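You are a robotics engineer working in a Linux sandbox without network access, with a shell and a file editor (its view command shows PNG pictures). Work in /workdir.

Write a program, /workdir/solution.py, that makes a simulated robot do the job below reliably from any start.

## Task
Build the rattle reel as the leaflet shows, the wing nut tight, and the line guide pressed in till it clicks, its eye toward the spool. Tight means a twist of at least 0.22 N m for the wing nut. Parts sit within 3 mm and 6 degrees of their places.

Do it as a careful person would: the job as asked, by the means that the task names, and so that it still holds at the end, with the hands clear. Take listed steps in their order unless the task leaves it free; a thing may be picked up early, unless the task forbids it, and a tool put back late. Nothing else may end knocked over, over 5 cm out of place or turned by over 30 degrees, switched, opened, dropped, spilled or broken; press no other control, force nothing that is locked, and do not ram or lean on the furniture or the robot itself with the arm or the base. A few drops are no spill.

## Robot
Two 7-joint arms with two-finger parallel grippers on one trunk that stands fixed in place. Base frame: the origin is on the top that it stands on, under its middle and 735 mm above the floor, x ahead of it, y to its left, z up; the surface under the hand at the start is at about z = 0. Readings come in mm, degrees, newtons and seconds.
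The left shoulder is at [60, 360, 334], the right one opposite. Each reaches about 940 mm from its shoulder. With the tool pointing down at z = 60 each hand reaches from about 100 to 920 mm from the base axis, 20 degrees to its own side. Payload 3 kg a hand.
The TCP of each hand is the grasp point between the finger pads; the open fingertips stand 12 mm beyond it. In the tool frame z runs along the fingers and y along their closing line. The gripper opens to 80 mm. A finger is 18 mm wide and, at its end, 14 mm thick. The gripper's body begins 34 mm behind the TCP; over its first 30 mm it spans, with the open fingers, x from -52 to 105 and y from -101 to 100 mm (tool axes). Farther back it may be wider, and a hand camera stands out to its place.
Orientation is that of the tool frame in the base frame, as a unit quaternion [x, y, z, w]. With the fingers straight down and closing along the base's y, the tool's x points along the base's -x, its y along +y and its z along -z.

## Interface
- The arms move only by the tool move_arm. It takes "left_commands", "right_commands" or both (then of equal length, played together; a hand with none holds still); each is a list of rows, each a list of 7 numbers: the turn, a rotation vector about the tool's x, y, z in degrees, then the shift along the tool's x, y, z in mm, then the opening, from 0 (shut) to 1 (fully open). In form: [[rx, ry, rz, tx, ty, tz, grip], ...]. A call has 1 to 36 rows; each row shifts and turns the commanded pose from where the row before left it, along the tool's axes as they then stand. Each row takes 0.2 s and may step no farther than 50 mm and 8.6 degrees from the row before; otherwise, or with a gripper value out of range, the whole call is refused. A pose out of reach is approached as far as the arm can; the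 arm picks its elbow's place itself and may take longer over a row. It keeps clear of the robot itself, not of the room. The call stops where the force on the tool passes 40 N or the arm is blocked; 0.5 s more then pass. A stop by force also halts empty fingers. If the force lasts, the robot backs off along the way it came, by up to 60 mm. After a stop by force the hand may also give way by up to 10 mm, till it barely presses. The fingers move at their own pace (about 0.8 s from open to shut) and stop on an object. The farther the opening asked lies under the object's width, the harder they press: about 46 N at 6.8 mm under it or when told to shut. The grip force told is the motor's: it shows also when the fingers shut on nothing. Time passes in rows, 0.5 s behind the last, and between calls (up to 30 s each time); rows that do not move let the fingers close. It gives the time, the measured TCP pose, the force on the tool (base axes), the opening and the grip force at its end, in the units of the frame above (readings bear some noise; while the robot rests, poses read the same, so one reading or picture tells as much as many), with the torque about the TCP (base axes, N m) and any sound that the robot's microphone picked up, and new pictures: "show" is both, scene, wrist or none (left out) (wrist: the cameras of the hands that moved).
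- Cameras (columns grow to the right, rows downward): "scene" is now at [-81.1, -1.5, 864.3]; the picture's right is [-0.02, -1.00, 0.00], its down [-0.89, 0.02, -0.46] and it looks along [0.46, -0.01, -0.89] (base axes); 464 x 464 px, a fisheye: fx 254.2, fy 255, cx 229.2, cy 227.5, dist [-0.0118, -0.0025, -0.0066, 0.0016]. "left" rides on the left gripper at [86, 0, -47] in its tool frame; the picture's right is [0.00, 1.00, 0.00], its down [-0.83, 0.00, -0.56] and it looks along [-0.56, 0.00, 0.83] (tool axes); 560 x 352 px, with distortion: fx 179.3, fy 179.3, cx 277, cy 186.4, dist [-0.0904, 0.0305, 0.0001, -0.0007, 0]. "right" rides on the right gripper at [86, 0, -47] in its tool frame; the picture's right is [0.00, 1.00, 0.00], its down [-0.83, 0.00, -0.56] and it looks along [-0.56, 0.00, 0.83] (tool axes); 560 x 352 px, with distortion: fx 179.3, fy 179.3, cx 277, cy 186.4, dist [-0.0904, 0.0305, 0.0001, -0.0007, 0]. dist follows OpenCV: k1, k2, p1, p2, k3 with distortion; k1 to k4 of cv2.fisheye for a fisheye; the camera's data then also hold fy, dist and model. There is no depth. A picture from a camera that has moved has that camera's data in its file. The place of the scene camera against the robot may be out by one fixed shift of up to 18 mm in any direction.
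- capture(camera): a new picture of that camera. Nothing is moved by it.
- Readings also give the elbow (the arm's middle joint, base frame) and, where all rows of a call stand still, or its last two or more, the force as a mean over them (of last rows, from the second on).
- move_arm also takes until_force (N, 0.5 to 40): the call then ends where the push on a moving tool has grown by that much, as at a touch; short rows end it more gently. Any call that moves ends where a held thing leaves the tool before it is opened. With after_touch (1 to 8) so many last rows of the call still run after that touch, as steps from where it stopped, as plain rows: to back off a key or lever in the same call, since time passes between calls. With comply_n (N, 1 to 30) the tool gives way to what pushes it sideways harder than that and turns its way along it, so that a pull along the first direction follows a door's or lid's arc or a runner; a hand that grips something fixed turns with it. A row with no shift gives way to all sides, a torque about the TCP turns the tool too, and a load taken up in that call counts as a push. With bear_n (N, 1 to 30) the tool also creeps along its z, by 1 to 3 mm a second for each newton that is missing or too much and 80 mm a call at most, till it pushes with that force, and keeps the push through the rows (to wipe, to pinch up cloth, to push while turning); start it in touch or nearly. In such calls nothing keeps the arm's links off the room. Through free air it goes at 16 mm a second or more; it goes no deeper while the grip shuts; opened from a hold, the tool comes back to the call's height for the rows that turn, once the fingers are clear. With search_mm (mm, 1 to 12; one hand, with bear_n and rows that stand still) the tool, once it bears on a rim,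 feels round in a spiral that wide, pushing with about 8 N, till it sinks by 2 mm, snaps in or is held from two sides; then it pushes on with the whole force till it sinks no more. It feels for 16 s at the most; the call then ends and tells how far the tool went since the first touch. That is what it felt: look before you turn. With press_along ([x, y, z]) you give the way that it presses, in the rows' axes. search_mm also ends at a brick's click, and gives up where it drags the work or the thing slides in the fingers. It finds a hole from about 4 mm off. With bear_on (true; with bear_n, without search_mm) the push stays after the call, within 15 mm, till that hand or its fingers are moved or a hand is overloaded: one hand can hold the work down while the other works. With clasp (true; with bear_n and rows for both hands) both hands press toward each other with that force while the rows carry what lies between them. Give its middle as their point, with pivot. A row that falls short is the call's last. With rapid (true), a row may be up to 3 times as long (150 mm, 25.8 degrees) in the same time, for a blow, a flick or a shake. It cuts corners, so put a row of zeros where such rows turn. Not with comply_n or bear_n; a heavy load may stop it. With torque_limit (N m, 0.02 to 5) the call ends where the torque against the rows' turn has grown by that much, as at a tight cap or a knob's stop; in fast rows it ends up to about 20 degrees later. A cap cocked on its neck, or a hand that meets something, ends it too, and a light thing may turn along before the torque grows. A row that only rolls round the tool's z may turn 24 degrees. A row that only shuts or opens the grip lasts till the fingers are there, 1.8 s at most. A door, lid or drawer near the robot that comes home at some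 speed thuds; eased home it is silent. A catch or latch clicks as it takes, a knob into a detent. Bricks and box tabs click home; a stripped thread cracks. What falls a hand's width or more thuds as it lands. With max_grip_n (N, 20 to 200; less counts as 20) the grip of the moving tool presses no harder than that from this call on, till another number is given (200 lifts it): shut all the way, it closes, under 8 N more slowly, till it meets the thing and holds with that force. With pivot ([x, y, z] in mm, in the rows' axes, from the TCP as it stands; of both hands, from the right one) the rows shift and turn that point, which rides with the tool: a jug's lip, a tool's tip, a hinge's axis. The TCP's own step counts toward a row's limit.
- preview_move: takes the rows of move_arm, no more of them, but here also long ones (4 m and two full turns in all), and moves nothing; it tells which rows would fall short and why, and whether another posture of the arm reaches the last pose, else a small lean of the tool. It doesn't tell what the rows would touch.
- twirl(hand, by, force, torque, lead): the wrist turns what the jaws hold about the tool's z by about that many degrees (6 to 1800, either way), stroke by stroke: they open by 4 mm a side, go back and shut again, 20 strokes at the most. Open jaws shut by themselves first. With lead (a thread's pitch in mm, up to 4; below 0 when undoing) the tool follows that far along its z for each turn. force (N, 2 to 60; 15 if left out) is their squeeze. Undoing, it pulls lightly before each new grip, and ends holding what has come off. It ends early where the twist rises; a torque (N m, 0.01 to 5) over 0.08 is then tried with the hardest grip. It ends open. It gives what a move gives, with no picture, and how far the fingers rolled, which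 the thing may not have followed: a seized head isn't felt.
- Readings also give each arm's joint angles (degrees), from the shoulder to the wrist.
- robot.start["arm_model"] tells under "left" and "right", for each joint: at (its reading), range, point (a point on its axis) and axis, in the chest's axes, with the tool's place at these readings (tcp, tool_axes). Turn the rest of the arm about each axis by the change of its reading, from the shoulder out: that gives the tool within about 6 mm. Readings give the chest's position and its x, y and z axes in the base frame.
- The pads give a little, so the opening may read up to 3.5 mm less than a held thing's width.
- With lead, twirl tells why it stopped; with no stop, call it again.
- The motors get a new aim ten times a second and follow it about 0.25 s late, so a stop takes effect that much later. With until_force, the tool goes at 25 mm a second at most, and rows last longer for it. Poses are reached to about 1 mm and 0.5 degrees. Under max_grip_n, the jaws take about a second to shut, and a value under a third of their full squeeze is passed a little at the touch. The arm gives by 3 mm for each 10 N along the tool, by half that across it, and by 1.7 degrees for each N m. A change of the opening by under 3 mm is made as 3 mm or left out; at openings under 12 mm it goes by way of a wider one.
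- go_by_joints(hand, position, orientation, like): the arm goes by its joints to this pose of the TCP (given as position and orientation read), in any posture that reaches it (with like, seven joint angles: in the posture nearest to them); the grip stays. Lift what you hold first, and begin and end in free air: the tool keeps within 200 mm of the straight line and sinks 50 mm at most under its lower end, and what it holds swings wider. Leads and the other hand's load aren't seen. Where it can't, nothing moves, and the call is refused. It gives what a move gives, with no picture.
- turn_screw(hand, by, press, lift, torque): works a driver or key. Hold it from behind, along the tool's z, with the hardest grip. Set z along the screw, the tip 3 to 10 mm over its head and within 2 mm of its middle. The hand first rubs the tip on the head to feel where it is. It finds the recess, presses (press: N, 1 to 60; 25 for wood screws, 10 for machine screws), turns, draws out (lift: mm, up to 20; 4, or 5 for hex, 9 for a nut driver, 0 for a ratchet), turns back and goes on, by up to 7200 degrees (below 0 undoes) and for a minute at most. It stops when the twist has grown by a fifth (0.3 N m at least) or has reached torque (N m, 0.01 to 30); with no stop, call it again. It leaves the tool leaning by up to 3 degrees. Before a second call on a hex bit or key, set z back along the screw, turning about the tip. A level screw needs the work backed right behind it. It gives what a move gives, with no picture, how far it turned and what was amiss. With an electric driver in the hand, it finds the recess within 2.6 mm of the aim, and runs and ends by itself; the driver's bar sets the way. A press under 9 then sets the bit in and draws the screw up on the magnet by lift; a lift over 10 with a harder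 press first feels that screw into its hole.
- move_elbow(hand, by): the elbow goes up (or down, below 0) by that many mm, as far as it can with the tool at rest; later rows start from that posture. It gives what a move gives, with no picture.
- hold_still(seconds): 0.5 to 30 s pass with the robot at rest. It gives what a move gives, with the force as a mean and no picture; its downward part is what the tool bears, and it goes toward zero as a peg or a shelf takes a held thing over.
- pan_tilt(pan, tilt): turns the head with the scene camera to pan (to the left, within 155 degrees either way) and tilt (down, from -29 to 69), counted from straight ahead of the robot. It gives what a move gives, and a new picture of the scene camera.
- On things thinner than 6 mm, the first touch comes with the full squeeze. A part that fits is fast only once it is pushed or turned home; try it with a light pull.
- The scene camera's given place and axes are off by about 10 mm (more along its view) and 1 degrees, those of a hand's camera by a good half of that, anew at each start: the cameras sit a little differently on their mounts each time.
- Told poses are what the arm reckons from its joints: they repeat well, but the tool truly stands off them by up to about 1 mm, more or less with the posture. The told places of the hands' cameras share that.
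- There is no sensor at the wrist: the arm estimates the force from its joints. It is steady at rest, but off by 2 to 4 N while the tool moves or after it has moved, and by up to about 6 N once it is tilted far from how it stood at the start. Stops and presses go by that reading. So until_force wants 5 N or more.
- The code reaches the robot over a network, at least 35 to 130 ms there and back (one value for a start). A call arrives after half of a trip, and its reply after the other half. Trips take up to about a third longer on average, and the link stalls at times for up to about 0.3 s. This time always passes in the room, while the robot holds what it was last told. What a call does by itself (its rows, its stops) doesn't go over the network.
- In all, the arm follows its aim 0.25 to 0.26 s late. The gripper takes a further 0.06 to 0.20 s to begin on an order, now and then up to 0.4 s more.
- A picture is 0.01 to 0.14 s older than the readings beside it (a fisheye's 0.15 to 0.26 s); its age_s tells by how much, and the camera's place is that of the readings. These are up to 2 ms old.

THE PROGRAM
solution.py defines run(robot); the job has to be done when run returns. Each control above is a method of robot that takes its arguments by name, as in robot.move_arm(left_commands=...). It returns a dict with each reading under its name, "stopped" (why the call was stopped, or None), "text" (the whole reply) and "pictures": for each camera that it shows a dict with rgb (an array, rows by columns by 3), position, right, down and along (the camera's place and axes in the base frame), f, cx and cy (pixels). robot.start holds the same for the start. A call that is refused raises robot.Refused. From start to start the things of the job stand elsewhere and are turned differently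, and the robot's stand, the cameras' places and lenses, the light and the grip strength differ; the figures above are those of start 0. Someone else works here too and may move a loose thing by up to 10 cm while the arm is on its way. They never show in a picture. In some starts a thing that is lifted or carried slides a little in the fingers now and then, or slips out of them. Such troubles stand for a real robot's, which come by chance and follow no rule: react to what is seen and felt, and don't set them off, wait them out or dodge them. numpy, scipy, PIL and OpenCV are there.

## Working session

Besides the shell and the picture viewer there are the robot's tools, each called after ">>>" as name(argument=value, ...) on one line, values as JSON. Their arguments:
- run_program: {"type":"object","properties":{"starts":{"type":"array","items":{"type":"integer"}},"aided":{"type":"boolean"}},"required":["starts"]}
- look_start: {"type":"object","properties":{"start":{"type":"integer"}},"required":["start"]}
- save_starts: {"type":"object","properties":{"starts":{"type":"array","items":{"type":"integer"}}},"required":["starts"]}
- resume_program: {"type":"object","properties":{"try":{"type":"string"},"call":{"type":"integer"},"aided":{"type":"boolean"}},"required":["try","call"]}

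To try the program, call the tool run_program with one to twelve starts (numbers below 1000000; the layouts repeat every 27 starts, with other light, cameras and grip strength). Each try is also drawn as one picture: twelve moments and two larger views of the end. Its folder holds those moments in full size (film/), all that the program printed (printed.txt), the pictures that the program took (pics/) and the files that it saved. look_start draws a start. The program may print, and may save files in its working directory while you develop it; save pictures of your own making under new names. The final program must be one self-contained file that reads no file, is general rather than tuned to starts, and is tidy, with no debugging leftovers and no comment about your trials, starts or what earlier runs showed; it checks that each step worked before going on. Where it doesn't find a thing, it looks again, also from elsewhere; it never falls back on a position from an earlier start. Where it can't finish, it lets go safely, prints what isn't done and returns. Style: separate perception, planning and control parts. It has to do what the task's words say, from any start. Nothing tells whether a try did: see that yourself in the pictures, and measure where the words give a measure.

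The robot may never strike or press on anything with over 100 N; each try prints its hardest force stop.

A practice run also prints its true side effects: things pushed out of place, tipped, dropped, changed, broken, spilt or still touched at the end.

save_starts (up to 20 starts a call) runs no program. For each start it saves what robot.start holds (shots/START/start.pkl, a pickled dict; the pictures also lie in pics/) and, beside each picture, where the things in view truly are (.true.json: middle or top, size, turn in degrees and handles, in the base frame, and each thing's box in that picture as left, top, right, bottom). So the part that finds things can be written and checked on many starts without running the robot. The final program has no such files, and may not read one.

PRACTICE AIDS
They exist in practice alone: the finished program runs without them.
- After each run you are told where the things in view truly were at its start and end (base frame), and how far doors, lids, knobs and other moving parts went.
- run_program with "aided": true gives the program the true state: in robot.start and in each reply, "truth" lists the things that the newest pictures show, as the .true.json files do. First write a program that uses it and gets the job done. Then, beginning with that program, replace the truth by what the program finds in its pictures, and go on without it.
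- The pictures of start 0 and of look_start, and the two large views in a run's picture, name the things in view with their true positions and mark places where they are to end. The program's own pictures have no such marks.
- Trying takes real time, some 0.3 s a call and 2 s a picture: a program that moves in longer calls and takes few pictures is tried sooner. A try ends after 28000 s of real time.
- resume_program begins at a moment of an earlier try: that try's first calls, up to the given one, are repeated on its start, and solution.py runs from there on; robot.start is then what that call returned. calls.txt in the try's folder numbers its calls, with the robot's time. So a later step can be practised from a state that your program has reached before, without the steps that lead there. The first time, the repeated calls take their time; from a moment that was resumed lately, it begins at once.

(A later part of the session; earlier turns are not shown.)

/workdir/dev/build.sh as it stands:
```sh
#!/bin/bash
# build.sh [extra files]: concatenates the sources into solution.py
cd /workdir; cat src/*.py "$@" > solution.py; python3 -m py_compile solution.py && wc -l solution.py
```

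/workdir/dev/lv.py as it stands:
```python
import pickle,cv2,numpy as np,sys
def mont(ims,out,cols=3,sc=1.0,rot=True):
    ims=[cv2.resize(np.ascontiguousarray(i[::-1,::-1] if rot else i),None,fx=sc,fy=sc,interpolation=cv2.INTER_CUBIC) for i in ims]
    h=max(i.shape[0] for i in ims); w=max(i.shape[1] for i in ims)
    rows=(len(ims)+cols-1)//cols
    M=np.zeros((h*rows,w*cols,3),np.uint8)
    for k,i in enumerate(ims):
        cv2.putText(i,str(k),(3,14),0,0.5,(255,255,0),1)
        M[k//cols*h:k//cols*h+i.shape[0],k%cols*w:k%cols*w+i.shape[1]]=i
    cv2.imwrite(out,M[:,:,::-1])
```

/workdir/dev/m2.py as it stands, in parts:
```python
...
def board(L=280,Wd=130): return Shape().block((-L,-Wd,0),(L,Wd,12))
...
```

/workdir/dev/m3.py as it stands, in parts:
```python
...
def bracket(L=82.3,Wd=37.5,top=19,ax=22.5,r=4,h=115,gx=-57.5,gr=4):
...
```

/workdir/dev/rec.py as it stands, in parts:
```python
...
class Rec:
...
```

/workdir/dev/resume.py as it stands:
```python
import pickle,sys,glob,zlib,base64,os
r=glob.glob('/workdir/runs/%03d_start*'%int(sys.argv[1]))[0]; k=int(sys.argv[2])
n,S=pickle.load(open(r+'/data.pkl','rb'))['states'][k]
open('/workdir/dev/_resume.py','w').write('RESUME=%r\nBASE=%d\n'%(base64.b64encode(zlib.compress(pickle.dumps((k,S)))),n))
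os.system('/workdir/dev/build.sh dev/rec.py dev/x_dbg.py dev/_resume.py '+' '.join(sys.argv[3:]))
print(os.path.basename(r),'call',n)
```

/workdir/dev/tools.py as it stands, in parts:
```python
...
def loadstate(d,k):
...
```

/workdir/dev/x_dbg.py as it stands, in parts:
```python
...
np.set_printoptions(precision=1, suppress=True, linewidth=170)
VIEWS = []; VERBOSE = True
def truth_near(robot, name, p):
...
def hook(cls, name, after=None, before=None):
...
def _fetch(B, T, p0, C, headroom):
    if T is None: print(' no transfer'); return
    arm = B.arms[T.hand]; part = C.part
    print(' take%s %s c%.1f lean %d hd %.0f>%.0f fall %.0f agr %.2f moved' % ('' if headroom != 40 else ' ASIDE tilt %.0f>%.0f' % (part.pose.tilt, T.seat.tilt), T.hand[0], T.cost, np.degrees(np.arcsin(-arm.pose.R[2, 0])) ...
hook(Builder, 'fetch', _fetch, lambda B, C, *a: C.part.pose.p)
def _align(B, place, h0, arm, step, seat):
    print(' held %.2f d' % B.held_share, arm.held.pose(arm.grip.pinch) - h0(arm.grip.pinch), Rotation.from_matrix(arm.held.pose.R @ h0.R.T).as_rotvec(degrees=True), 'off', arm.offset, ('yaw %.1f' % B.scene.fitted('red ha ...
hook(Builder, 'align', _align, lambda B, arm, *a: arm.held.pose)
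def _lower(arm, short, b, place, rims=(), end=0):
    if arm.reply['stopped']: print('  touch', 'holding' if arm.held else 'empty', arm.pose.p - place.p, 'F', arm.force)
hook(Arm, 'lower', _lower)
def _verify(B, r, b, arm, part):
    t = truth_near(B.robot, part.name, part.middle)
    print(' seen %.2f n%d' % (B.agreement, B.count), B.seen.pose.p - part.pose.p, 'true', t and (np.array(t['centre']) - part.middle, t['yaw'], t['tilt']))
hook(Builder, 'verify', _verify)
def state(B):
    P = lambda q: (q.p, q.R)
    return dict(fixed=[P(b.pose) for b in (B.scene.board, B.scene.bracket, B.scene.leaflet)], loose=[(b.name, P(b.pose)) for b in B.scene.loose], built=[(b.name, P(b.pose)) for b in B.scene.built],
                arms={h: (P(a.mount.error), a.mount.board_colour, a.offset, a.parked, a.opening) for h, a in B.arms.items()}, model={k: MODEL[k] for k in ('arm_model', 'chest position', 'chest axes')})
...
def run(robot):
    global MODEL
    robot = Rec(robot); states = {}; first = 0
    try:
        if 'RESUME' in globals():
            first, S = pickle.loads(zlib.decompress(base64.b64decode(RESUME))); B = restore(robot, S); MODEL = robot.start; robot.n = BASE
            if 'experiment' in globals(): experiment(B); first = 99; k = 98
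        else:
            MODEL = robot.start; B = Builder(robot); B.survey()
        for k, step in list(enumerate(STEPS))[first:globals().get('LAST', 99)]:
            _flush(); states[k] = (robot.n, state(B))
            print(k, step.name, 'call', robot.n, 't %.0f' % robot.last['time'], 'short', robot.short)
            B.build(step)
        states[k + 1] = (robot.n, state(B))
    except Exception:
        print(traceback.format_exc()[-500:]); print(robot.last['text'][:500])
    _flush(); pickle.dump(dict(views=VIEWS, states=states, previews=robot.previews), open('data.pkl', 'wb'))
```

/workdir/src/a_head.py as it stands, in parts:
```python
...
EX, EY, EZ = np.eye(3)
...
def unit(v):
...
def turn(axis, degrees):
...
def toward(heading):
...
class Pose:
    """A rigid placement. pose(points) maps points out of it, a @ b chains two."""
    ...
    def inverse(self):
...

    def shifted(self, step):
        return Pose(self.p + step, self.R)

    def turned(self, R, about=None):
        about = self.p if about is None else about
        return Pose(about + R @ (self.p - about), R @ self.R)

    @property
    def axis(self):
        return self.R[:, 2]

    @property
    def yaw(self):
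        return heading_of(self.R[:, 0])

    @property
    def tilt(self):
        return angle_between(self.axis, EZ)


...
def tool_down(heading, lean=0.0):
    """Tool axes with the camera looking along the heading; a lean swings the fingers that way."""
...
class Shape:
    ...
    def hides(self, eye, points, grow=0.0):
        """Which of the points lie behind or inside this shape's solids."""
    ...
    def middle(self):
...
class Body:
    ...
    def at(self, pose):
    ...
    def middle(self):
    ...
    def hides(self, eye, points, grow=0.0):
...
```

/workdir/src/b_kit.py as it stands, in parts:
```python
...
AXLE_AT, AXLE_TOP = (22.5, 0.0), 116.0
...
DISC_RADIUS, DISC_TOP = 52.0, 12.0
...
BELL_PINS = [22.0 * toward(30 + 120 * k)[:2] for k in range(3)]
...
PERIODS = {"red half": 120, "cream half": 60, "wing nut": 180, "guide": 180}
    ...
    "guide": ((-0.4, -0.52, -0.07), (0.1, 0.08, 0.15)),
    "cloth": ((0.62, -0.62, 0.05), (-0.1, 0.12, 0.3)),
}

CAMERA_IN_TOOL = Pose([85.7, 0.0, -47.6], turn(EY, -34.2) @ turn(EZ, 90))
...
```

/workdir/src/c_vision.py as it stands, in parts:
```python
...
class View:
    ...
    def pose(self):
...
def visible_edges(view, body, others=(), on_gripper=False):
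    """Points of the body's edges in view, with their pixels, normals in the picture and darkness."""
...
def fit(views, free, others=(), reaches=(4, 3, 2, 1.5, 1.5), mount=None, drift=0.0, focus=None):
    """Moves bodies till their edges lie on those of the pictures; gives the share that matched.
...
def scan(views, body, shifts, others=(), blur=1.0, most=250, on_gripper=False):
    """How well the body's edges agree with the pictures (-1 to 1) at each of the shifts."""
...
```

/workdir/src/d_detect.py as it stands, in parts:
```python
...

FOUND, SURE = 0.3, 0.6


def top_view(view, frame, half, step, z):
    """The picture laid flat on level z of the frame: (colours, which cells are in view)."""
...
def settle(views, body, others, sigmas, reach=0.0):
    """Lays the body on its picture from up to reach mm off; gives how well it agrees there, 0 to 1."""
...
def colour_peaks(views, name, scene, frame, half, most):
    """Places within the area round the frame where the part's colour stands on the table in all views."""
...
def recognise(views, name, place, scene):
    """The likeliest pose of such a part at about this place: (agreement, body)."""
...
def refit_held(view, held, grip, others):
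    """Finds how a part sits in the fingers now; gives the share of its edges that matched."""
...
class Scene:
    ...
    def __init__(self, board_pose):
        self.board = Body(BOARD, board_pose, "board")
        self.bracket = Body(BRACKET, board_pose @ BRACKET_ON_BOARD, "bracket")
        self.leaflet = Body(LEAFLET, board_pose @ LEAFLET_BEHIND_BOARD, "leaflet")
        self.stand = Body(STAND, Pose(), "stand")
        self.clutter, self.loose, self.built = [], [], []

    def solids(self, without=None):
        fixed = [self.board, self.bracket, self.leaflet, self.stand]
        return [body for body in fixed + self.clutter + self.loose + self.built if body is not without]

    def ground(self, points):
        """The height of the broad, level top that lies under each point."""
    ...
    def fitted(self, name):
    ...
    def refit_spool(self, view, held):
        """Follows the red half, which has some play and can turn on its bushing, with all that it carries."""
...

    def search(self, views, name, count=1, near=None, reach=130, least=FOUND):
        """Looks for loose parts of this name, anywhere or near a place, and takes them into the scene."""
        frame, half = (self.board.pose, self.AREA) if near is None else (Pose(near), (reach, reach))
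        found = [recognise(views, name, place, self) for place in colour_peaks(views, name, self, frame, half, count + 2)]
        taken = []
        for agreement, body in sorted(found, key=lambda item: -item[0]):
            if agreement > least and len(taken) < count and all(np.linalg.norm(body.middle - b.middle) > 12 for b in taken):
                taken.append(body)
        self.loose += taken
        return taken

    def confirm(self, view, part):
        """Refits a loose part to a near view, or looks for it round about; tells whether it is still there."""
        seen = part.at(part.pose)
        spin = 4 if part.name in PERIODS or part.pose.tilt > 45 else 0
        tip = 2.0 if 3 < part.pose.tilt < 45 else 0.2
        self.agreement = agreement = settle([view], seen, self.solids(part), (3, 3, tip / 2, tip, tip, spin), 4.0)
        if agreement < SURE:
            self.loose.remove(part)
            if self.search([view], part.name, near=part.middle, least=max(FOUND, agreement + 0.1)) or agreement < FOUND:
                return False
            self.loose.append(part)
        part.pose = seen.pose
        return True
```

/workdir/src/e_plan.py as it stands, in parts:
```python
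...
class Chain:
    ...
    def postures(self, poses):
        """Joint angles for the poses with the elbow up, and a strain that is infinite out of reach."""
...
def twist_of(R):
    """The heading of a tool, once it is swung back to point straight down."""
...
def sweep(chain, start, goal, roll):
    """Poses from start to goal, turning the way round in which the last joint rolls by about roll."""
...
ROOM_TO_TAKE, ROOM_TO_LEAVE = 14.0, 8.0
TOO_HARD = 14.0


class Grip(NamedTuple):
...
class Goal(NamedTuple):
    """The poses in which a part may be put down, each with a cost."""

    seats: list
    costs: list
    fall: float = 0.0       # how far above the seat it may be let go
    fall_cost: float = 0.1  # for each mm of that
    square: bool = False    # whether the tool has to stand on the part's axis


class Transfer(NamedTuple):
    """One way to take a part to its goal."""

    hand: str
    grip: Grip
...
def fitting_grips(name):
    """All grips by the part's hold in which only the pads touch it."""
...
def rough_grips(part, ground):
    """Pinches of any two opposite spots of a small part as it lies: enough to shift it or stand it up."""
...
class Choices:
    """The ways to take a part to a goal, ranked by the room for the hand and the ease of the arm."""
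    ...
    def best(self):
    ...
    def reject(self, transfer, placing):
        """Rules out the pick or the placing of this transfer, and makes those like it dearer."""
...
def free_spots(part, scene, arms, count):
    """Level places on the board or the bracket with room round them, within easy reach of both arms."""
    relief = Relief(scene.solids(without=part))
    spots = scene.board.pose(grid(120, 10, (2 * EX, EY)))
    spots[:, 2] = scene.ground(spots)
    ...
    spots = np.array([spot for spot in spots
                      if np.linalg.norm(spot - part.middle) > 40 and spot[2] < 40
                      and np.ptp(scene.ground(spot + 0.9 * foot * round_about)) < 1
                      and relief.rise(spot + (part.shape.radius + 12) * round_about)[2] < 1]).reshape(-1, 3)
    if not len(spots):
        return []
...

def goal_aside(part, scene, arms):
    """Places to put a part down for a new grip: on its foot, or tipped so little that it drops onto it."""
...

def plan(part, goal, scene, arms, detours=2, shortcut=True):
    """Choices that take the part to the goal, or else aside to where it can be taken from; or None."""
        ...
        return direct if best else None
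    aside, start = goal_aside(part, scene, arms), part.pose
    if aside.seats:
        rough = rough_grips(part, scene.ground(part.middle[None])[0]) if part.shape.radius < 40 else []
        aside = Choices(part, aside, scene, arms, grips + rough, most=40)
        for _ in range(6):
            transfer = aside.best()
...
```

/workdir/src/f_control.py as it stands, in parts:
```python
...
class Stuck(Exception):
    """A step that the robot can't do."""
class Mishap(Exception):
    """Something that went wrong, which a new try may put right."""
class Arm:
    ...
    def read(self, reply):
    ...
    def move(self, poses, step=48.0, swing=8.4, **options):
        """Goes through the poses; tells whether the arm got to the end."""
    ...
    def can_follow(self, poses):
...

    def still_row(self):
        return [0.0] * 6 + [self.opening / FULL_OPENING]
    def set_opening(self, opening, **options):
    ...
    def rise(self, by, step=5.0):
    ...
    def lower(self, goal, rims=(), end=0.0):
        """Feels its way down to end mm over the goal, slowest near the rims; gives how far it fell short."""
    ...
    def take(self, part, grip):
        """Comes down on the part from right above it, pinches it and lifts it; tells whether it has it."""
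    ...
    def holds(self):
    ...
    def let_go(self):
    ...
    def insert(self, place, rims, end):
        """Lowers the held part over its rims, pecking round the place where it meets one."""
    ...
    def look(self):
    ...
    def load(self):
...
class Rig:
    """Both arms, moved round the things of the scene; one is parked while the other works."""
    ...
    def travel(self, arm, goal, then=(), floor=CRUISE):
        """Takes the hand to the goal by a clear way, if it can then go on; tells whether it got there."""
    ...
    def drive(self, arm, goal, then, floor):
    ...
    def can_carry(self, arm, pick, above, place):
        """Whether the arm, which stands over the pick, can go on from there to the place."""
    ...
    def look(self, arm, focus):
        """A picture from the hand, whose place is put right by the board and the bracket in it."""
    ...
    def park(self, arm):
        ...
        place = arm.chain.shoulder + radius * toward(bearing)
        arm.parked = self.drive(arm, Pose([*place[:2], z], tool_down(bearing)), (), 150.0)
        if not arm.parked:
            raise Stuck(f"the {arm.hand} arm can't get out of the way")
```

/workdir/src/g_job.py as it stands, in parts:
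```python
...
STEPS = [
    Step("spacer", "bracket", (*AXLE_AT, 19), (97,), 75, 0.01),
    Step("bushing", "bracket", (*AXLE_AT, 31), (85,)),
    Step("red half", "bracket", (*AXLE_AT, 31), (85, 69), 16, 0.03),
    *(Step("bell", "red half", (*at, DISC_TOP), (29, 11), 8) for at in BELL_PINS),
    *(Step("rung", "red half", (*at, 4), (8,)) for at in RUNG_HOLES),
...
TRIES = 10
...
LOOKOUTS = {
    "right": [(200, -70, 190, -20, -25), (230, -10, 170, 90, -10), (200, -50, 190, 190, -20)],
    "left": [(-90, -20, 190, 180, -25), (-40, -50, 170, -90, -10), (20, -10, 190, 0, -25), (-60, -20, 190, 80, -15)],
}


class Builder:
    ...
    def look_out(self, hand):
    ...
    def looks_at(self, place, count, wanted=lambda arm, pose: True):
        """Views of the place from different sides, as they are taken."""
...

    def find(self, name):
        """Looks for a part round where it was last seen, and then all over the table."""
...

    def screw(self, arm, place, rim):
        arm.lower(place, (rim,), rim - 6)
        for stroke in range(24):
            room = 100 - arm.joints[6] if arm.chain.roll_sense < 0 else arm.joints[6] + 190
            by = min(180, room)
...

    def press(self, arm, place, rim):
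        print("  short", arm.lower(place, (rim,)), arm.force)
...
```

```bash
cd /workdir; python3 - <<'E'
import re
def sub(f,a,b):
    s=open(f).read(); assert s.count(a)==1,(f,a,s.count(a)); open(f,'w').write(s.replace(a,b))
sub('src/b_kit.py','''    "cloth": ((0.62, -0.62, 0.05), (-0.1, 0.12, 0.3)),\n''','')
D='src/d_detect.py'
sub(D,'self.clutter, self.loose, self.built = [], [], []','self.loose, self.built, self.empty_spots = [], [], []')
sub(D,'fixed + self.clutter + self.loose','fixed + self.loose')
s=open(D).read(); i=s.index('    def search(self')
s=s[:i]+'''    def search(self, views, name, count=1, near=None, reach=130, least=FOUND):
        """Looks for loose parts of this name, anywhere or near a place, and takes them into the scene."""
        frame, half = (self.board.pose, self.AREA) if near is None else (Pose(near), (reach, reach))
        found = [recognise(views, name, place, self) for place in colour_peaks(views, name, self, frame, half, count + 3)]
        taken = []
        for agreement, body in sorted(found, key=lambda item: -item[0]):
            doubted = any(np.linalg.norm(body.middle - spot) < 10 for spot in self.empty_spots)
            apart = all(np.linalg.norm(body.middle - other.middle) > 12 for other in taken)
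            if agreement > (SURE if doubted else least) and apart and len(taken) < count:
                taken.append(body)
        self.loose += taken
        return taken

    def confirm(self, view, part):
        """Refits a loose part to a near view, or looks for it round about; tells whether it is still there."""
        spin = 4 if part.name in PERIODS or part.pose.tilt > 45 else 0
        tip = 2.0 if 3 < part.pose.tilt < 45 else 0.2
        tries = {reach: part.at(part.pose) for reach in (0.0, 4.0)}
        scores = {reach: settle([view], body, self.solids(part), (3, 3, tip / 2, tip, tip, spin), reach)
                  for reach, body in tries.items()}
        reach = max(scores, key=lambda reach: scores[reach] - 0.015 * reach)
        self.agreement = agreement = scores[reach] / FAINTNESS.get(part.name, 1.0)
        if agreement < SURE:
            self.loose.remove(part)
            if self.search([view], part.name, near=part.middle, least=max(FOUND, agreement + 0.1)) or agreement < FOUND:
                self.empty_spots.append(part.middle)
                return False
            self.loose.append(part)
        part.pose = tries[reach].pose
        return True

    def shows(self, view, part):
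        """Whether the view shows the fitted part in its place."""
        seen, others = part.at(part.pose), self.solids(part)
        self.count = len(visible_edges(view, part, others)[0])
        self.seen = seen
        self.share = share = fit([view], [(seen, (0.5, 0.5, 1.0, 1, 1, 3 * (part.name in PERIODS)))], others)
        return self.count > 20 and share > 0.5 and np.linalg.norm(seen.middle - part.middle) < 3.0

    def hanging(self, views, part):
        """The part where it hangs over its place, if the views show it there."""
        shifts = np.outer(np.arange(4.0, 100.0), EZ)
        seen = part.at(part.pose.shifted(shifts[scan(views, part, shifts, self.solids(part)).argmax()]))
        agreement = settle(views, seen, self.solids(part), (1, 1, 2, 3, 3, 3 * (part.name in PERIODS)))
        return seen if agreement > SURE and seen.middle[2] > part.middle[2] + 3.0 else None
'''
s=s.replace('FOUND, SURE = 0.3, 0.6\n','''FOUND, SURE = 0.3, 0.6
# A rung has the colour of its rack, and so agrees less with its picture.
FAINTNESS = {"rung": 0.6}
''')
open(D,'w').write(s)
P='src/e_plan.py'
sub(P,'''                      if np.linalg.norm(spot - part.middle) > 40 and spot[2] < 40
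''','''                      if np.linalg.norm(spot - part.middle) > 40 and spot[2] < 40
                      and np.linalg.norm((spot - scene.axle)[:2]) > SPOOL_ROOM + 10
''')
sub(P,'TOO_HARD = 14.0\n','TOO_HARD = 14.0\nSPOOL_ROOM = 112.0\n')
sub(P,'''def plan(part, goal''','''def choices_aside(part, scene, arms):
    """The ways to put a loose part aside, by any grip; None if there is no room."""
    goal = goal_aside(part, scene, arms)
    rough = rough_grips(part, scene.ground(part.middle[None])[0]) if part.shape.radius < 40 else []
    return Choices(part, goal, scene, arms, fitting_grips(part.name) + rough, most=40) if goal.seats else None


def plan(part, goal''')
sub(P,'''    aside, start = goal_aside(part, scene, arms), part.pose
    if aside.seats:
        rough = rough_grips(part, scene.ground(part.middle[None])[0]) if part.shape.radius < 40 else []
        aside = Choices(part, aside, scene, arms, grips + rough, most=40)
''','''    aside, start = choices_aside(part, scene, arms), part.pose
    if aside:
''')
sub(D,'''    def solids(self, without''','''    @property
    def axle(self):
        return self.bracket.pose([*AXLE_AT, 0])

    def solids(self, without''')
C='src/f_control.py'
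sub(C,'''        arm.parked = self.drive(arm, Pose([*place[:2], z], tool_down(bearing)), (), 150.0)
        if not arm.parked:
            raise Stuck(f"the {arm.hand} arm can't get out of the way")
''','''        rest = Pose([*place[:2], z], tool_down(bearing))
        arm.parked = self.drive(arm, rest, (), 150.0) or arm.unwind(rest)
        if not arm.parked:
            raise Stuck(f"the {arm.hand} arm can't get out of the way")
''')
sub(C,'''    def still_row(self):''','''    def unwind(self, goal):
        """Gets out of a cramped posture: high up by any way, and from there to the goal joint by joint."""
        up = self.aim.shifted(max(190 - self.aim.p[2], 0) * EZ)
        out = unit((up.p - self.chain.shoulder) * [1, 1, 0])
        for z, reach in itertools.product((340, 280, 240), (0, 50, 100)):
            way = [up, Pose([*(up.p + reach * out)[:2], max(z, up.p[2])], up.R)]
            if self.can_follow(way) and self.move(way):
                self.read(self.robot.go_by_joints(
                    hand=self.hand, position=goal.p.tolist(), like=self.chain.postures([goal])[0][0].tolist(),
                    orientation=Rotation.from_matrix(goal.R).as_quat().tolist()))
                self.aim = self.pose
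                return not self.reply["stopped"]
        return False

    def still_row(self):''')
s=open('src/g_job.py').read()
i=s.index('    def find(self, name):'); 
s=s[:i]+'''    def find_near(self, name, spot, count):
        views, place = [], np.array([*spot[:2], 60.0])
        for view in self.looks_at(place, count):
            views.append(view)
            if len(views) > 1 and self.scene.search(views, name, near=place, reach=180, least=0.45):
                return True
        return False

    def find(self, name):
        """Looks for a part round where it was last seen, then from the lookouts, then spot by spot."""
        scene = self.scene
        return bool(name in self.last_seen and self.find_near(name, self.last_seen[name], 3)
                    or scene.search([view for hand in LOOKOUTS for view in self.look_out(hand)], name)
                    or any(self.find_near(name, spot, 2) for spot in scene.board.pose(SEARCH_SPOTS)))

    def goal_of(self, step):
        carrier = self.scene.fitted(step.carrier)
        seat = carrier.pose @ Pose(step.at)
        if step.name == "bell":
            pins = [carrier.pose @ Pose([*at, DISC_TOP]) for at in BELL_PINS]
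            free = [pin for pin in pins if all(np.linalg.norm(pin.p - body.pose.p) > 8 for body in self.scene.built)]
            seat = min(free, key=lambda pin: np.linalg.norm(pin.p - self.arms["right"].chain.shoulder))
        period = 15 if step.name == "wing nut" else PERIODS.get(step.name, 15)
        seats = [seat @ Pose(R=turn(EZ, yaw)) for yaw in range(0, 360, period)]
        return Goal(seats, [0.0] * len(seats), step.fall, step.fall_cost, step.name == "wing nut")

    def choose(self, step, goal, shortcut):
        parts = [part for part in self.scene.loose if part.name == step.name][:3]
        for detours in (0, 2):
            plans = [plan(part, goal, self.scene, list(self.arms.values()), detours, shortcut) for part in parts]
            choices = min(filter(None, plans), key=lambda choices: choices.best().cost, default=None)
            if choices and (detours or choices.best().cost < 0.6 * TOO_HARD):
                return choices
        if parts:
            self.last_seen[step.name] = parts[0].middle
            self.scene.loose.remove(parts[0])
        raise Mishap(f"no {step.name} is seen where a hand can take it")

    def fetch(self, choices, headroom):
        """Takes the part in a hand by the best transfer that the arm can follow; gives that, or None."""
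        scene, rig, part = self.scene, self.rig, choices.part
        for _ in range(24):
            transfer = choices.best()
            if transfer is None:
                break
            arm, grip = self.arms[transfer.hand], transfer.grip
            pick, place = part.pose @ grip.pose, transfer.seat @ grip.pose
            arm.opening = grip.width + ROOM_TO_TAKE
            if not rig.travel(arm, pick.shifted((max(part.highest + 32, 82) - pick.p[2]) * EZ), [pick]):
                choices.reject(transfer, placing=False)
            elif not rig.can_carry(arm, pick, place.shifted(headroom * EZ), place.shifted(transfer.fall * EZ)):
                choices.reject(transfer, placing=True)
            else:
                self.last_seen[part.name] = part.middle
                if not scene.confirm(rig.look(arm, part.middle), part):
                    raise Mishap(f"the {part.name} isn't where it was")
                if np.linalg.norm((part.pose @ grip.pose).p - pick.p) > 3.5:
                    raise Mishap(f"the {part.name} lies a little off")
                taken = arm.take(part, grip)
                scene.loose.remove(part)
                if not taken:
                    raise Mishap(f"the fingers missed the {part.name}")
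                return transfer
        for arm in self.arms.values():
            rig.park(arm)
        return None

    def check_hold(self, arm):
        if not arm.holds():
            name, arm.held = arm.held.name, None
            self.last_seen[name] = arm.pose.p
            arm.set_opening(arm.grip.width + ROOM_TO_LEAVE)
            raise Mishap(f"the {name} slipped out of the fingers")

    def carry(self, arm, seat, headroom):
        self.check_hold(arm)
        place = seat @ arm.held.pose.inverse()
        arrived = self.rig.travel(arm, place.shifted(headroom * EZ))
        self.check_hold(arm)
        if not arrived:
            raise Mishap(f"the arm didn't get there with the {arm.held.name}")

    def put_aside(self, arm, transfer):
        scene, part = self.scene, arm.held
        self.carry(arm, transfer.seat, transfer.fall + 25)
        arm.lower(transfer.seat @ part.pose.inverse(), end=transfer.fall - 0.5)
        arm.let_go()
        arm.rise(50, 20.0)
        self.last_seen[part.name] = transfer.seat.p
        scene.search([self.rig.look(arm, transfer.seat.p)], part.name, near=transfer.seat.p, reach=70)

    def free_hand(self, arm):
        """Puts down what the hand still holds after a mishap."""
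        part, = arm.load()
        goal = goal_aside(part, self.scene, list(self.arms.values()))
        grip = arm.grip._replace(pose=arm.held.pose.inverse())
        choices = Choices(part, goal, self.scene, [arm], [grip], held=True) if goal.seats else None
        while arm.held:
            transfer = choices and choices.best()
            if not transfer:
                raise Stuck(f"there is no place to put the {part.name} down")
            try:
                self.put_aside(arm, transfer)
            except Mishap:
                choices.reject(transfer, placing=True)

    def align(self, arm, step, seat):
        """Brings the held part over its seat and looks at it; gives the pose of the tool that has it in the seat."""
        scene, carrier = self.scene, self.scene.fitted(step.carrier)
        self.carry(arm, carrier.pose @ seat, step.headroom)
        view = self.rig.look(arm, carrier.pose(seat.p) + step.rims[0] * EZ)
        held, = arm.load()
        self.held_share = refit_held(view, held, arm.grip, scene.solids())
        arm.held.pose = arm.pose.inverse() @ held.pose
        if step.carrier == "red half":
            scene.refit_spool(view, [held])
        return carrier.pose @ seat @ arm.held.pose.inverse()

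    def fit_part(self, arm, step, transfer):
        scene, carrier = self.scene, self.scene.fitted(step.carrier)
        seat = carrier.pose.inverse() @ transfer.seat
        if step.name == "wing nut":
            roll = arm.chain.postures([transfer.seat @ transfer.grip.pose])[0][0, 6]
            seat = seat @ Pose(R=turn(EZ, arm.room_to_roll(roll)[0]))
        for _ in range(3):
            place = self.align(arm, step, seat)
            if step.name == "wing nut":
                done = self.screw(arm, place, step.rims[0])
            elif step.name == "guide":
                done = self.press(arm, place, step.rims[0])
            else:
                done = arm.insert(place, step.rims, transfer.fall)
            self.check_hold(arm)
            if done:
                break
            arm.rise(place.p[2] + step.headroom - arm.aim.p[2])
        else:
            raise Mishap(f"the {step.name} won't go in")
        part = arm.held.at(carrier.pose @ seat)
        arm.let_go()
        scene.built.append(part)
        arm.rise(max(place.p[2] + step.headroom, 150) - arm.aim.p[2], 20.0)
        self.verify(arm, part)

    def verify(self, arm, part):
        """Checks, from other sides if need be, that the part sits in its place and isn't anywhere else."""
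        scene, views = self.scene, []

        def in_sight(other, pose):
            points = part.pose(part.shape.corners)
            hidden = sum(body.hides(pose(CAMERA_IN_TOOL.p), points) for body in scene.solids(part))
            return np.mean(hidden == 0) > 0.3

        for view in itertools.chain([self.rig.look(arm, part.middle)], self.looks_at(part.middle, 3, in_sight)):
            views.append(view)
            if scene.shows(view, part):
                return
        hanging = scene.hanging(views, part)
        if hanging:
            scene.loose.append(hanging)
        if hanging or scene.search(views, part.name, near=part.middle, reach=200, least=SURE):
            scene.built.remove(part)
            raise Mishap(f"the {part.name} didn't stay in its place")
        print(f"The {part.name} was felt to go in, but can't be seen there.")

    def place_part(self, step, shortcut):
        """One move of the step's part: to its seat if it can go there, else aside. Gives what came of it."""
        scene = self.scene
        if sum(body.name == step.name for body in scene.loose + scene.built) < sum(s.name == step.name for s in STEPS):
            self.find(step.name)
        goal = self.goal_of(step)
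        choices = self.choose(step, goal, shortcut)
        transfer = self.fetch(choices, step.headroom if choices.goal is goal else 40)
        if transfer is None:
            return "out of reach"
        if choices.goal is goal:
            self.fit_part(self.arms[transfer.hand], step, transfer)
            return "fitted"
        self.put_aside(self.arms[transfer.hand], transfer)
        return "aside"

    def move_away(self, part):
        choices = choices_aside(part, self.scene, list(self.arms.values()))
        transfer = choices and self.fetch(choices, 40)
        if transfer:
            self.put_aside(self.arms[transfer.hand], transfer)

    def attempt(self, action, *arguments):
        """Gives what the action gives; after a mishap, it frees the hands and gives None."""
        try:
            return action(*arguments)
        except Mishap as mishap:
            print(f"Trying again: {mishap}.")
        for arm in self.arms.values():
            if arm.held:
                self.free_hand(arm)
        return None

    def make_room(self):
        """Moves the parts away from the axle that the spool would put out of the hands' reach."""
        for attempt in range(5):
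            near = [part for part in self.scene.loose if part.name in ("bell", "cream half", "wing nut")
                    and np.linalg.norm((part.middle - self.scene.axle)[:2]) < SPOOL_ROOM]
            if near:
                self.attempt(self.move_away, near[attempt % len(near)])

    def build(self, step):
        if step.name == "red half":
            self.make_room()
        outcome = None
        for _ in range(TRIES):
            outcome = self.attempt(self.place_part, step, outcome != "out of reach")
            if outcome == "fitted":
                return
        raise Stuck(f"the {step.name} isn't in its place")

'''+s[s.index('    def screw(self'):]
s=s.replace('''    fall_cost: float = 0.1


STEPS''','''    fall_cost: float = 0.1

    @property
    def headroom(self):
        return self.rims[0] + 10


STEPS''').replace('''(-60, -20, 190, 80, -15)],
}
''','''(-60, -20, 190, 80, -15)],
}
SEARCH_SPOTS = [(x, y, 0) for y in (-60, -230, 90) for x in (0, -170, 170, -340, 340)]
''')
i=s.index('    def screw(self'); j=s.index('    def press(self')
s=s[:i]+'''    def screw(self, arm, place, rim):
        return True

'''+s[j:]
open('src/g_job.py','w').write(s)
sub(C,'''    def still_row(self):''','''    def room_to_roll(self, roll):
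        """How far a tool that points down can turn to the left and to the right from this angle of the last joint."""
        below, above = roll - self.chain.limits[0, 6] - 18, self.chain.limits[1, 6] - roll - 18
        return (above, below) if self.chain.roll_sense > 0 else (below, above)

    def still_row(self):''')
X='dev/x_dbg.py'
s=open(X).read()
i=s.index('def _verify'); j=s.index('def state')
s=s[:i]+'''def _shows(sc, r, b, view, part):
    t = truth_near(ROBOT, part.name, part.middle)
    log(' seen %s %.2f n%d' % (r, sc.share, sc.count), sc.seen.pose.p - part.pose.p, 'true', t and (np.array(t['centre']) - part.middle, t['yaw'], t['tilt']))
hook(Scene, 'shows', _shows)
def _search(sc, r, b, views, name, *a, **k): log(' search', name, len(views), [(x.middle.round(), round(x.pose.tilt)) for x in r])
hook(Scene, 'search', _search)
hook(Arm, 'unwind', lambda arm, r, b, g: print('  UNWIND', arm.hand, r))
'''+s[j:]
s=s.replace("VIEWS = []; VERBOSE = True","""VIEWS = []; LOG = open('log.txt', 'w'); _print = print
def log(*a): _print(*a, file=LOG, flush=True)
def print(*a): _print(*a); log(*a)""")
s=s.replace("print(' take%s","log(' take%s").replace("print(' held","log(' held").replace("print('  touch'","log('  touch'").replace("print(k, step.name, 'call'","log(k, step.name, 'call'")
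s=s.replace("global MODEL\n    robot = Rec(robot)","global MODEL, ROBOT\n    ROBOT = robot = Rec(robot)")
s=s.replace("        states[k + 1] = (robot.n, state(B))","        states[k + 1] = (robot.n, state(B)); print('END call', robot.n, 't %.0f' % robot.last['time'], 'short', robot.short)")
s=s.replace("print(traceback.format_exc()[-500:]); print(robot.last['text'][:500])","print('FAIL at', k if states else '', traceback.format_exc()[-300:]); log(robot.last['text'][:500])")
open(X,'w').write(s)
E
echo "LAST=14" > dev/_last.py; dev/build.sh dev/rec.py dev/x_dbg.py dev/_last.py
```

```text
2037 solution.py
```

>>> run_program(starts=[5,6], aided=true)

```text
start 5: the program ran to its end; ended at 321 s after 222 calls; force stops 0; side effects: none; picture: runs/016_start5/film.png
truly, at the start (base frame, mm): spool spacer middle [320.0, -19.0, 18.0], turned 29.0 degrees; spool bushing middle [377.0, -111.0, 47.0], turned -45.0 degrees; red spool half middle [144.0, -69.0, 34.0], turned -45.0 degrees; cream spool half middle [238.0, 26.0, 24.0], turned -45.0 degrees; reel bell middle [336.0, -397.0, 9.0], turned 113.0 degrees; reel bell middle [554.0, -369.0, 9.0], turned -18.0 degrees; reel bell middle [467.0, -452.0, 9.0], turned 113.0 degrees; spool rung middle [451.0, -249.0, 42.0], turned -45.0 degrees; spool rung middle [487.0, -284.0, 42.0], turned -45.0 degrees; spool rung middle [522.0, -320.0, 42.0], turned -45.0 degrees; spool rung middle [490.0, -210.0, 42.0], turned -45.0 degrees; spool rung middle [525.0, -245.0, 42.0], turned -45.0 degrees; spool rung middle [561.0, -281.0, 42.0], turned -45.0 degrees; drag washer middle [419.0, -153.0, 22.0], turned -45.0 degrees; wing nut middle [245.0, -256.0, 22.0], turned -33.0 degrees; line guide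 middle [430.0, -411.0, 49.0], turned -45.0 degrees
truly, at the end (base frame, mm): spool spacer middle [303.0, -215.0, 37.0], turned 136.0 degrees; spool bushing middle [303.0, -214.0, 78.0], turned -30.0 degrees; red spool half middle [303.0, -215.0, 65.0], turned 74.0 degrees; cream spool half middle [238.0, 26.0, 24.0], turned -45.0 degrees; reel bell middle [336.0, -397.0, 9.0], turned 113.0 degrees; reel bell middle [297.0, -193.0, 64.0], turned 156.0 degrees; reel bell middle [287.0, -230.0, 64.0], turned -100.0 degrees; spool rung middle [451.0, -249.0, 42.0], turned -45.0 degrees; spool rung middle [487.0, -284.0, 42.0], turned -45.0 degrees; spool rung middle [522.0, -320.0, 42.0], turned -45.0 degrees; spool rung middle [490.0, -210.0, 42.0], turned -45.0 degrees; spool rung middle [525.0, -245.0, 42.0], turned -45.0 degrees; spool rung middle [561.0, -281.0, 42.0], turned -45.0 degrees; drag washer middle [419.0, -153.0, 22.0], turned -45.0 degrees; wing nut middle [277.0, -68.0, 22.0], turned -50.0 degrees; line guide middle [430.0, -411.0, 49.0], turned -45.0 degrees
The bell was felt to go in, but can't be seen there.
  UNWIND right False
FAIL at 5 ile "solution.py", line 1981, in g
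    r = f(self, *a, **k)
  File "solution.py", line 1780, in fetch
    rig.park(arm)
    ~~~~~~~~^^^^^
  File "solution.py", line 1624, in park
    raise Stuck(f"the {arm.hand} arm can't get out of the way")
<run_path>.Stuck: the right arm can't get out of the way

start 6: the program ran to its end; ended at 353 s after 221 calls; force stops 0; side effects: none; picture: runs/016_start6/film.png
truly, at the start (base frame, mm): spool spacer middle [339.0, -129.0, 18.0], turned -168.0 degrees; spool bushing middle [377.0, -111.0, 47.0], turned -45.0 degrees; red spool half middle [144.0, -69.0, 34.0], turned -45.0 degrees; cream spool half middle [238.0, 26.0, 24.0], turned -45.0 degrees; reel bell middle [171.0, -267.0, 7.0], turned -179.0 degrees; reel bell middle [301.0, -409.0, 9.0], turned -159.0 degrees; spool rung middle [451.0, -249.0, 42.0], turned -45.0 degrees; spool rung middle [487.0, -284.0, 42.0], turned -45.0 degrees; spool rung middle [522.0, -320.0, 42.0], turned -45.0 degrees; spool rung middle [490.0, -210.0, 42.0], turned -45.0 degrees; spool rung middle [525.0, -245.0, 42.0], turned -45.0 degrees; spool rung middle [561.0, -281.0, 42.0], turned -45.0 degrees; drag washer middle [419.0, -153.0, 22.0], turned -45.0 degrees; wing nut middle [327.0, -371.0, 22.0], turned 62.0 degrees; line guide middle [430.0, -411.0, 49.0], turned -45.0 degrees; reel leaflet middle [504.0, 27.0, 133.0], turned -45.0 degrees
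truly, at the end (base frame, mm): spool bushing middle [304.0, -215.0, 78.0], turned -56.0 degrees; red spool half middle [304.0, -216.0, 65.0], turned 79.0 degrees; cream spool half middle [238.0, 25.0, 24.0], turned -45.0 degrees; reel bell middle [171.0, -267.0, 7.0], turned -179.0 degrees; reel bell middle [290.0, -232.0, 64.0], turned -151.0 degrees; reel bell middle [297.0, -196.0, 64.0], turned -97.0 degrees; spool rung middle [451.0, -249.0, 42.0], turned -45.0 degrees; spool rung middle [487.0, -284.0, 42.0], turned -45.0 degrees; spool rung middle [522.0, -320.0, 42.0], turned -45.0 degrees; spool rung middle [490.0, -210.0, 42.0], turned -45.0 degrees; spool rung middle [525.0, -245.0, 42.0], turned -45.0 degrees; spool rung middle [561.0, -281.0, 42.0], turned -45.0 degrees; drag washer middle [419.0, -153.0, 22.0], turned -45.0 degrees; wing nut middle [327.0, -371.0, 22.0], turned 62.0 degrees; line guide middle [430.0, -411.0, 49.0], turned -45.0 degrees; reel leaflet middle [504.0, 27.0, 133.0], turned -45.0 degrees
 no transfer
 no transfer
 no transfer
 no transfer
 no transfer
 no transfer
 no transfer
 no transfer
 no transfer
 no transfer
FAIL at 5 Traceback (most recent call last):
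  File "solution.py", line 2032, in run
    B.build(step)
    ~~~~~~~^^^^^^
  File "solution.py", line 1930, in build
    raise Stuck(f"the {step.name} isn't in its place")
<run_path>.Stuck: the bell isn't in its place
```

```bash
cd /workdir; ls runs | tail -3; cat > dev/pv.py <<'E'
import sys,re,collections; sys.path.insert(0,'dev')
from tools import *
def previews(d):
    for h,p,q,j,rows,text in d['previews']:
        P=Pose(p,Rotation.from_quat(q).as_matrix()); poses=[]
        for r in rows:
            P=P@Pose(r[3:6],Rotation.from_rotvec(r[:3],degrees=True).as_matrix()); poses.append(P)
        m=re.search(r'\(row (\d+): ([^;]*); short by ([\d.]+) mm and ([\d.]+)',text)
        yield h,np.array(p),np.array(j),poses,m,text
if __name__=='__main__':
    d=pickle.load(open(glob.glob('runs/'+sys.argv[1])[0]+'/data.pkl','rb')); sc,arms=loadstate(d,0); seen=set(); last=None
    for h,p,j,poses,m,text in previews(d):
        if not m: continue
        k=int(m[1])-1; key=(h,tuple((poses[k].p/40).round()),round(twist_of(poses[k].R)/60))
        if key in seen: continue
        seen.add(key)
        if last is None or np.abs(last-j).max()>1: print('from',h,p,j.round())
        last=j; J,s=arms[h].chain.postures([poses[k]])
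        print(' ',k+1,len(poses),m[2][:34],m[3],m[4],poses[k].p.round(),'hd %.0f'%twist_of(poses[k].R),poses[k].axis,J[0].round().astype(int),s.round(1))
E
python3 dev/pv.py 016_start5 | cut -c1-170 | head -30; python3 dev/pv.py 016_start6 | cut -c1-170 | head -20; tail -12 runs/016_start5/log.txt | cut -c1-200;  grep -v "no transfer" runs/016_start6/log.txt | head -32 | tail -16| cut -c1-200
```

```text
015_start5
016_start5
016_start6
from right [ 439.3 -337.3  190. ] [  -2.  -18.    5.  167.  -35.   19. -109.]
  5 15 the arm would meet the robot's bod 47.0 17.0 [ 330. -443.  241.] hd 85 [ 0.21 -0.15 -0.97] [-15 -55   0 181  -8  39 -94] [inf]
from right [ 296.7 -192.9  132.9] [ 79. -32. -71. 173.   8.  29.  67.]
  8 13 joint 4 at its end (1 is at the sh 16.0 6.0 [ 322. -338.  112.] hd -110 [ 0.07  0.33 -0.94] [  5 -17   0 178  56  23  63] [2.9]
  11 19 the arm would meet the robot's bod 13.0 14.0 [ 323. -234.  115.] hd 145 [ 0.06  0.07 -1.  ] [  27  -14    0  178   10   11 -128] [3.]
from right [ 333.  -399.3   81.9] [ 114.   10. -114.  172.   93.   24.   42.]
  7 13 joint 5, 6 at its end (1 is at the 6.0 4.0 [ 330. -299.  151.] hd -66 [-0.09  0.16 -0.98] [ 10 -25   0 175  18  35  60] [1.7]
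  7 13 joint 1, 6 at its end (1 is at the 10.0 3.0 [ 319. -167.  152.] hd -66 [ 0.  0. -1.] [ 37 -18   0 170   0  27 102] [0.9]
  6 13 joint 5, 6 at its end (1 is at the 7.0 3.0 [ 432. -329.  151.] hd -81 [ 0.05  0.06 -1.  ] [  5 -10   0 163   8  24  78] [0.1]
  6 13 joint 5, 6 at its end (1 is at the 18.0 8.0 [ 455. -369.  151.] hd -81 [ 0.05  0.06 -1.  ] [ -1  -6   0 159   8  25  71] [0.]
  4 16 joint 4 at its end (1 is at the sh 3.0 4.0 [ 333. -399.  104.] hd -102 [ 0.23  0.26 -0.94] [ -3 -12   0 175  76  16  25] [1.8]
from right [ 332.7 -399.5   81.9] [ 109.   13. -108.  172.   94.   26. -138.]
  5 13 joint 6, 7 at its end (1 is at the 16.0 11.0 [ 331. -344.  150.] hd 85 [ 0.05  0.2  -0.98] [   2  -29    0  180   25   28 -105] [3.7]
  7 13 joint 6, 7 at its end (1 is at the 48.0 15.0 [ 319. -167.  150.] hd 114 [-0. -0. -1.] [ 37 -17   0 170   0  28 -77] [0.3]
  5 13 joint 6, 7 at its end (1 is at the 24.0 11.0 [ 404. -349.  151.] hd 85 [ 0.1   0.11 -0.99] [  2 -15   0 169  18  20 -99] [0.3]
  3 17 joint 4 at its end (1 is at the sh 3.0 4.0 [ 333. -400.  102.] hd 34 [ 0.24  0.27 -0.93] [  -3  -11    0  175   80   17 -115] [1.6]
  2 15 joint 4 at its end (1 is at the sh 36.0 3.0 [ 330. -361.  100.] hd 48 [ 0.19  0.21 -0.96] [  10  -10    0  176   80   10 -117] [1.9]
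  4 17 joint 4 at its end (1 is at the sh 4.0 11.0 [ 332. -400.  104.] hd 20 [ 0.22  0.25 -0.94] [ -2 -12   0 175  76  16 -96] [1.8]
from right [ 329.8 -402.6   82.2] [ 107.   15. -107.  172.   95.   29.   42.]
  8 15 joint 5, 6 at its end (1 is at the 5.0 5.0 [ 330. -301.  151.] hd -51 [-0.08  0.07 -0.99] [ 11 -25   0 175   8  34  55] [1.7]
  7 15 joint 5, 6 at its end (1 is at the 27.0 14.0 [ 460. -368.  152.] hd -66 [ 0.04  0.05 -1.  ] [ -1  -5   0 158   7  25  58] [0.]
from right [ 330.3 -402.7   82.4] [ 108.   14. -108.  172.   94.   28.   42.]
  6 11 joint 5, 6 at its end (1 is at the 42.0 15.0 [ 460. -309.  151.] hd -81 [ 0.  0. -1.] [  7  -4   0 156   0  29  88] [0.2]
  5 11 joint 5, 6 at its end (1 is at the 9.0 3.0 [ 444. -373.  151.] hd -95 [ 0.07  0.07 -0.99] [ -2  -8   0 161  11  23  83] [0.2]
from right [ 330.5 -402.3   82.8] [ 108.   15. -107.  172.   94.   29. -138.]
  5 11 joint 6, 7 at its end (1 is at the 21.0 11.0 [ 330. -329.  150.] hd 84 [ 0.03  0.25 -0.97] [   4  -28    0  179   30   30 -107] [3.4]
  5 11 joint 6, 7 at its end (1 is at the 39.0 13.0 [ 423. -335.  151.] hd 84 [ 0.07  0.07 -1.  ] [  4 -11   0 165  10  22 -90] [0.]
  4 11 joint 6, 7 at its end (1 is at the 9.0 3.0 [ 398. -384.  152.] hd 70 [ 0.13  0.14 -0.98] [ -3 -16   0 170  26  20 -97] [0.4]
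  1 14 joint 4 at its end (1 is at the sh 68.0 0.0 [ 330. -402.  165.] hd 48 [ 0.22  0.25 -0.94] [-11 -34   0 182  39  28 -93] [inf]
  1 2 joint 4 at its end (1 is at the sh 93.0 0.0 [ 330. -402.  190.] hd 48 [ 0.22  0.25 -0.94] [-14 -42   0 182  31  35 -87] [inf]
from right [ 432.1 -359.   190.1] [ -11.  -20.   11.  169.  -29.   16. -117.]
  5 15 the arm would meet the robot's bod 56.0 21.0 [ 324. -459.  241.] hd 85 [ 0.21 -0.15 -0.97] [-19 -55   0 182  -7  39 -99] [inf]
from left [ 296.3 -193.3  134.4] [ 44.  24.  22. 123. -22.  26.  23.]
  11 11 the arm would meet the robot's bod 47.0 0.0 [ 173. -266.   17.] hd 44 [-0.36 -0.35 -0.87] [ 78  42   0 109  66  27  62] [0.]
left_wrist_force: [0.4, -1.3, -1.3]
left_wrist_torque: [0.02, 0.19, 0.02]
left_width: 22.9
left_grasp_force: 0.0
left_joint angles: [24.0, -33.1, -7.2, 135.7, -4.1, 77.1, 4.0]
left_elbow: [-30.9, 412.0, 644.1]
right_position: [330.4, -402.4, 82.5]
right_orientation: [-0.402, 0.899, 0.07, 0.156]
right_wrist_force: [0.1, -2.0, 2.6]
right_wrist_torque: [0.0, -0.09, 0.14]
right_width: 27.9
right_grasp_forc
 seen True 0.68 n581 [-0.4 -0.1 -0.3] true (array([-0.7, -0.5, -0.6]), 75.0, 0)
3 bell call 79 t 154 short 1
 take l c2.8 lean -10 hd -103>-120 fall 5 agr 0.60 moved [0.6 0.  0. ] w 13.8/14
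 held 0.67 d [ 0.  -0.1 -0.3] [-0.1  0.9 -0. ] off [ 0.9 -0.1 -0.5] yaw -164.7
 seen False 0.26 n26 [ 0.   0.1 -0.1] true (array([-0.4, -0.5,  0. ]), -155.0, 0)
 seen True 0.64 n26 [-0.3  0.2 -0.1] true (array([-0.4, -0.5,  0. ]), -155.0, 0)
4 bell call 99 t 182 short 1
 take l c2.5 lean 20 hd -139>-75 fall 7 agr 0.62 moved [ 0.8 -1.3 -0. ] w 13.4/14
 held 0.61 d [ 3.5 -0.1 -3. ] [-0.   0.3  0. ] off [ 0.4 -0.4 -0.5] yaw -164.8
  touch holding [ 0.4  0.2 30.4] F [-1.5  0.  -1.1]
  touch holding [-0.2  0.1 30.3] F [-0.8 -0.5  1.7]
  touch holding [-0.2 -0.3 30.3] F [ 0.3 -0.3  1.6]
  touch holding [-0.1  0.1 12.9] F [-1.9  0.1  1.6]
  touch holding [ 0.3 -0.2 13.2] F [-2.1 -0.1  1.3]
  touch holding [ 0.3 -0.3 11.5] F [-1.2  0.4  2.3]
  touch holding [-0.   0.2 13.1] F [-1.5  0.1  1.7]
```

```bash
cd /workdir; cat > dev/x_reach.py <<'E'
def experiment(B):
    rng = np.random.default_rng(1); L, R = B.arms['left'], B.arms['right']; out = []
    home = Pose([330, -150, 260], tool_down(-45))
    for park, n in (((-100.0, 420.0, 400.0), 300), ((-75.0, 600.0, 400.0), 1100)):
        Rig.PARKS['right'] = park; B.rig.park(L); B.rig.park(R); B.rig.travel(L, home); L.set_opening(30)
        print(R.joints, R.reply['right_elbow'], L.joints)
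        rng = np.random.default_rng(1)
        for k in range(n):
            if k % 4: p = np.array([60, -360, 0]) + rng.uniform(115, 300) * toward(rng.uniform(-25, 85)) + rng.uniform(14, 50) * EZ
            else: p = np.array([rng.uniform(80, 330), rng.uniform(-260, 80), rng.uniform(14, 90)])
            pose = Pose(p, tool_down(rng.uniform(0, 360), rng.choice([0, 0, 10, -10, 20, -20, 31, -31, 43, -43, 54, -54])))
            top = Pose([*p[:2], 110 + 0 * p[2]], pose.R)
            J, s = L.chain.postures([pose])
            mid = Pose([330, -150, 200], pose.R)
            way = sweep(L.chain, L.aim, mid, J[0, 6] - L.joints[6])[::-1][::3][::-1] + [Pose(mid.p + t * (top.p - mid.p), pose.R) for t in (0.3, 0.55, 0.8, 1)] + [pose]
            L.can_follow(way)
    B.robot.pan_tilt(pan=-80, tilt=40)
E
python3 dev/resume.py 16 0 dev/x_reach.py; ls -d runs/016*
```

```text
2055 solution.py
016_start6 call 28
runs/016_start5
runs/016_start6
```

>>> resume_program(try="016_start6", call=28)

```text
start 6: the program ran to its end; ended at 284 s after 1415 calls; force stops 0; side effects: none; picture: runs/017_start6/film.png
truly, at the start (base frame, mm): spool spacer middle [339.0, -129.0, 18.0], turned -168.0 degrees; spool bushing middle [377.0, -111.0, 47.0], turned -45.0 degrees; red spool half middle [144.0, -69.0, 34.0], turned -45.0 degrees; cream spool half middle [238.0, 26.0, 24.0], turned -45.0 degrees; reel bell middle [171.0, -267.0, 7.0], turned -179.0 degrees; reel bell middle [301.0, -409.0, 9.0], turned -159.0 degrees; spool rung middle [451.0, -249.0, 42.0], turned -45.0 degrees; spool rung middle [487.0, -284.0, 42.0], turned -45.0 degrees; spool rung middle [522.0, -320.0, 42.0], turned -45.0 degrees; spool rung middle [490.0, -210.0, 42.0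], turned -45.0 degrees; spool rung middle [525.0, -245.0, 42.0], turned -45.0 degrees; spool rung middle [561.0, -281.0, 42.0], turned -45.0 degrees; drag washer middle [419.0, -153.0, 22.0], turned -45.0 degrees; wing nut middle [327.0, -371.0, 22.0], turned 62.0 degrees; line guide middle [430.0, -411.0, 49.0], turned -45.0 degrees; reel leaflet middle [504.0, 27.0, 133.0], turned -45.0 degrees
truly, at the end (base frame, mm): spool spacer middle [339.0, -129.0, 18.0], turned -168.0 degrees; spool bushing middle [377.0, -111.0, 47.0], turned -45.0 degrees; red spool half middle [144.0, -69.0, 34.0], turned -45.0 degrees; cream spool half middle [238.0, 26.0, 24.0], turned -45.0 degrees; reel bell middle [171.0, -267.0, 7.0], turned -179.0 degrees; reel bell middle [380.0, -60.0, 21.0], turned -138.0 degrees; reel bell middle [301.0, -409.0, 9.0], turned -159.0 degrees; spool rung middle [451.0, -249.0, 42.0], turned -45.0 degrees; spool rung middle [487.0, -284.0, 42.0], turned -45.0 degrees; spool rung middle [522.0, -320.0, 42.0], turned -45.0 degrees; spool rung middle [525.0, -245.0, 42.0], turned -45.0 degrees; spool rung middle [561.0, -281.0, 42.0], turned -45.0 degrees; drag washer middle [419.0, -153.0, 22.0], turned -45.0 degrees; wing nut middle [327.0, -371.0, 22.0], turned 62.0 degrees; line guide middle [430.0, -411.0, 49.0], turned -45.0 degrees; reel bracket middle [288.0, -199.0, 70.0], turned -45.0 degrees
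[-54.4 -32.4 -38.  133.1 -20.   74.6  17.5] [-48.2, -296.0, 636.1] [103.7  12.7 -43.3 117.5  11.   53.4   9.5]
[-38.4   8.6 -39.2  99.6   5.8  73.4  -3.8] [114.1, -470.1, 637.1] [107.4  13.6 -47.3 117.3  12.3  54.    8.7]
END call 1443 t 284 short 791
```

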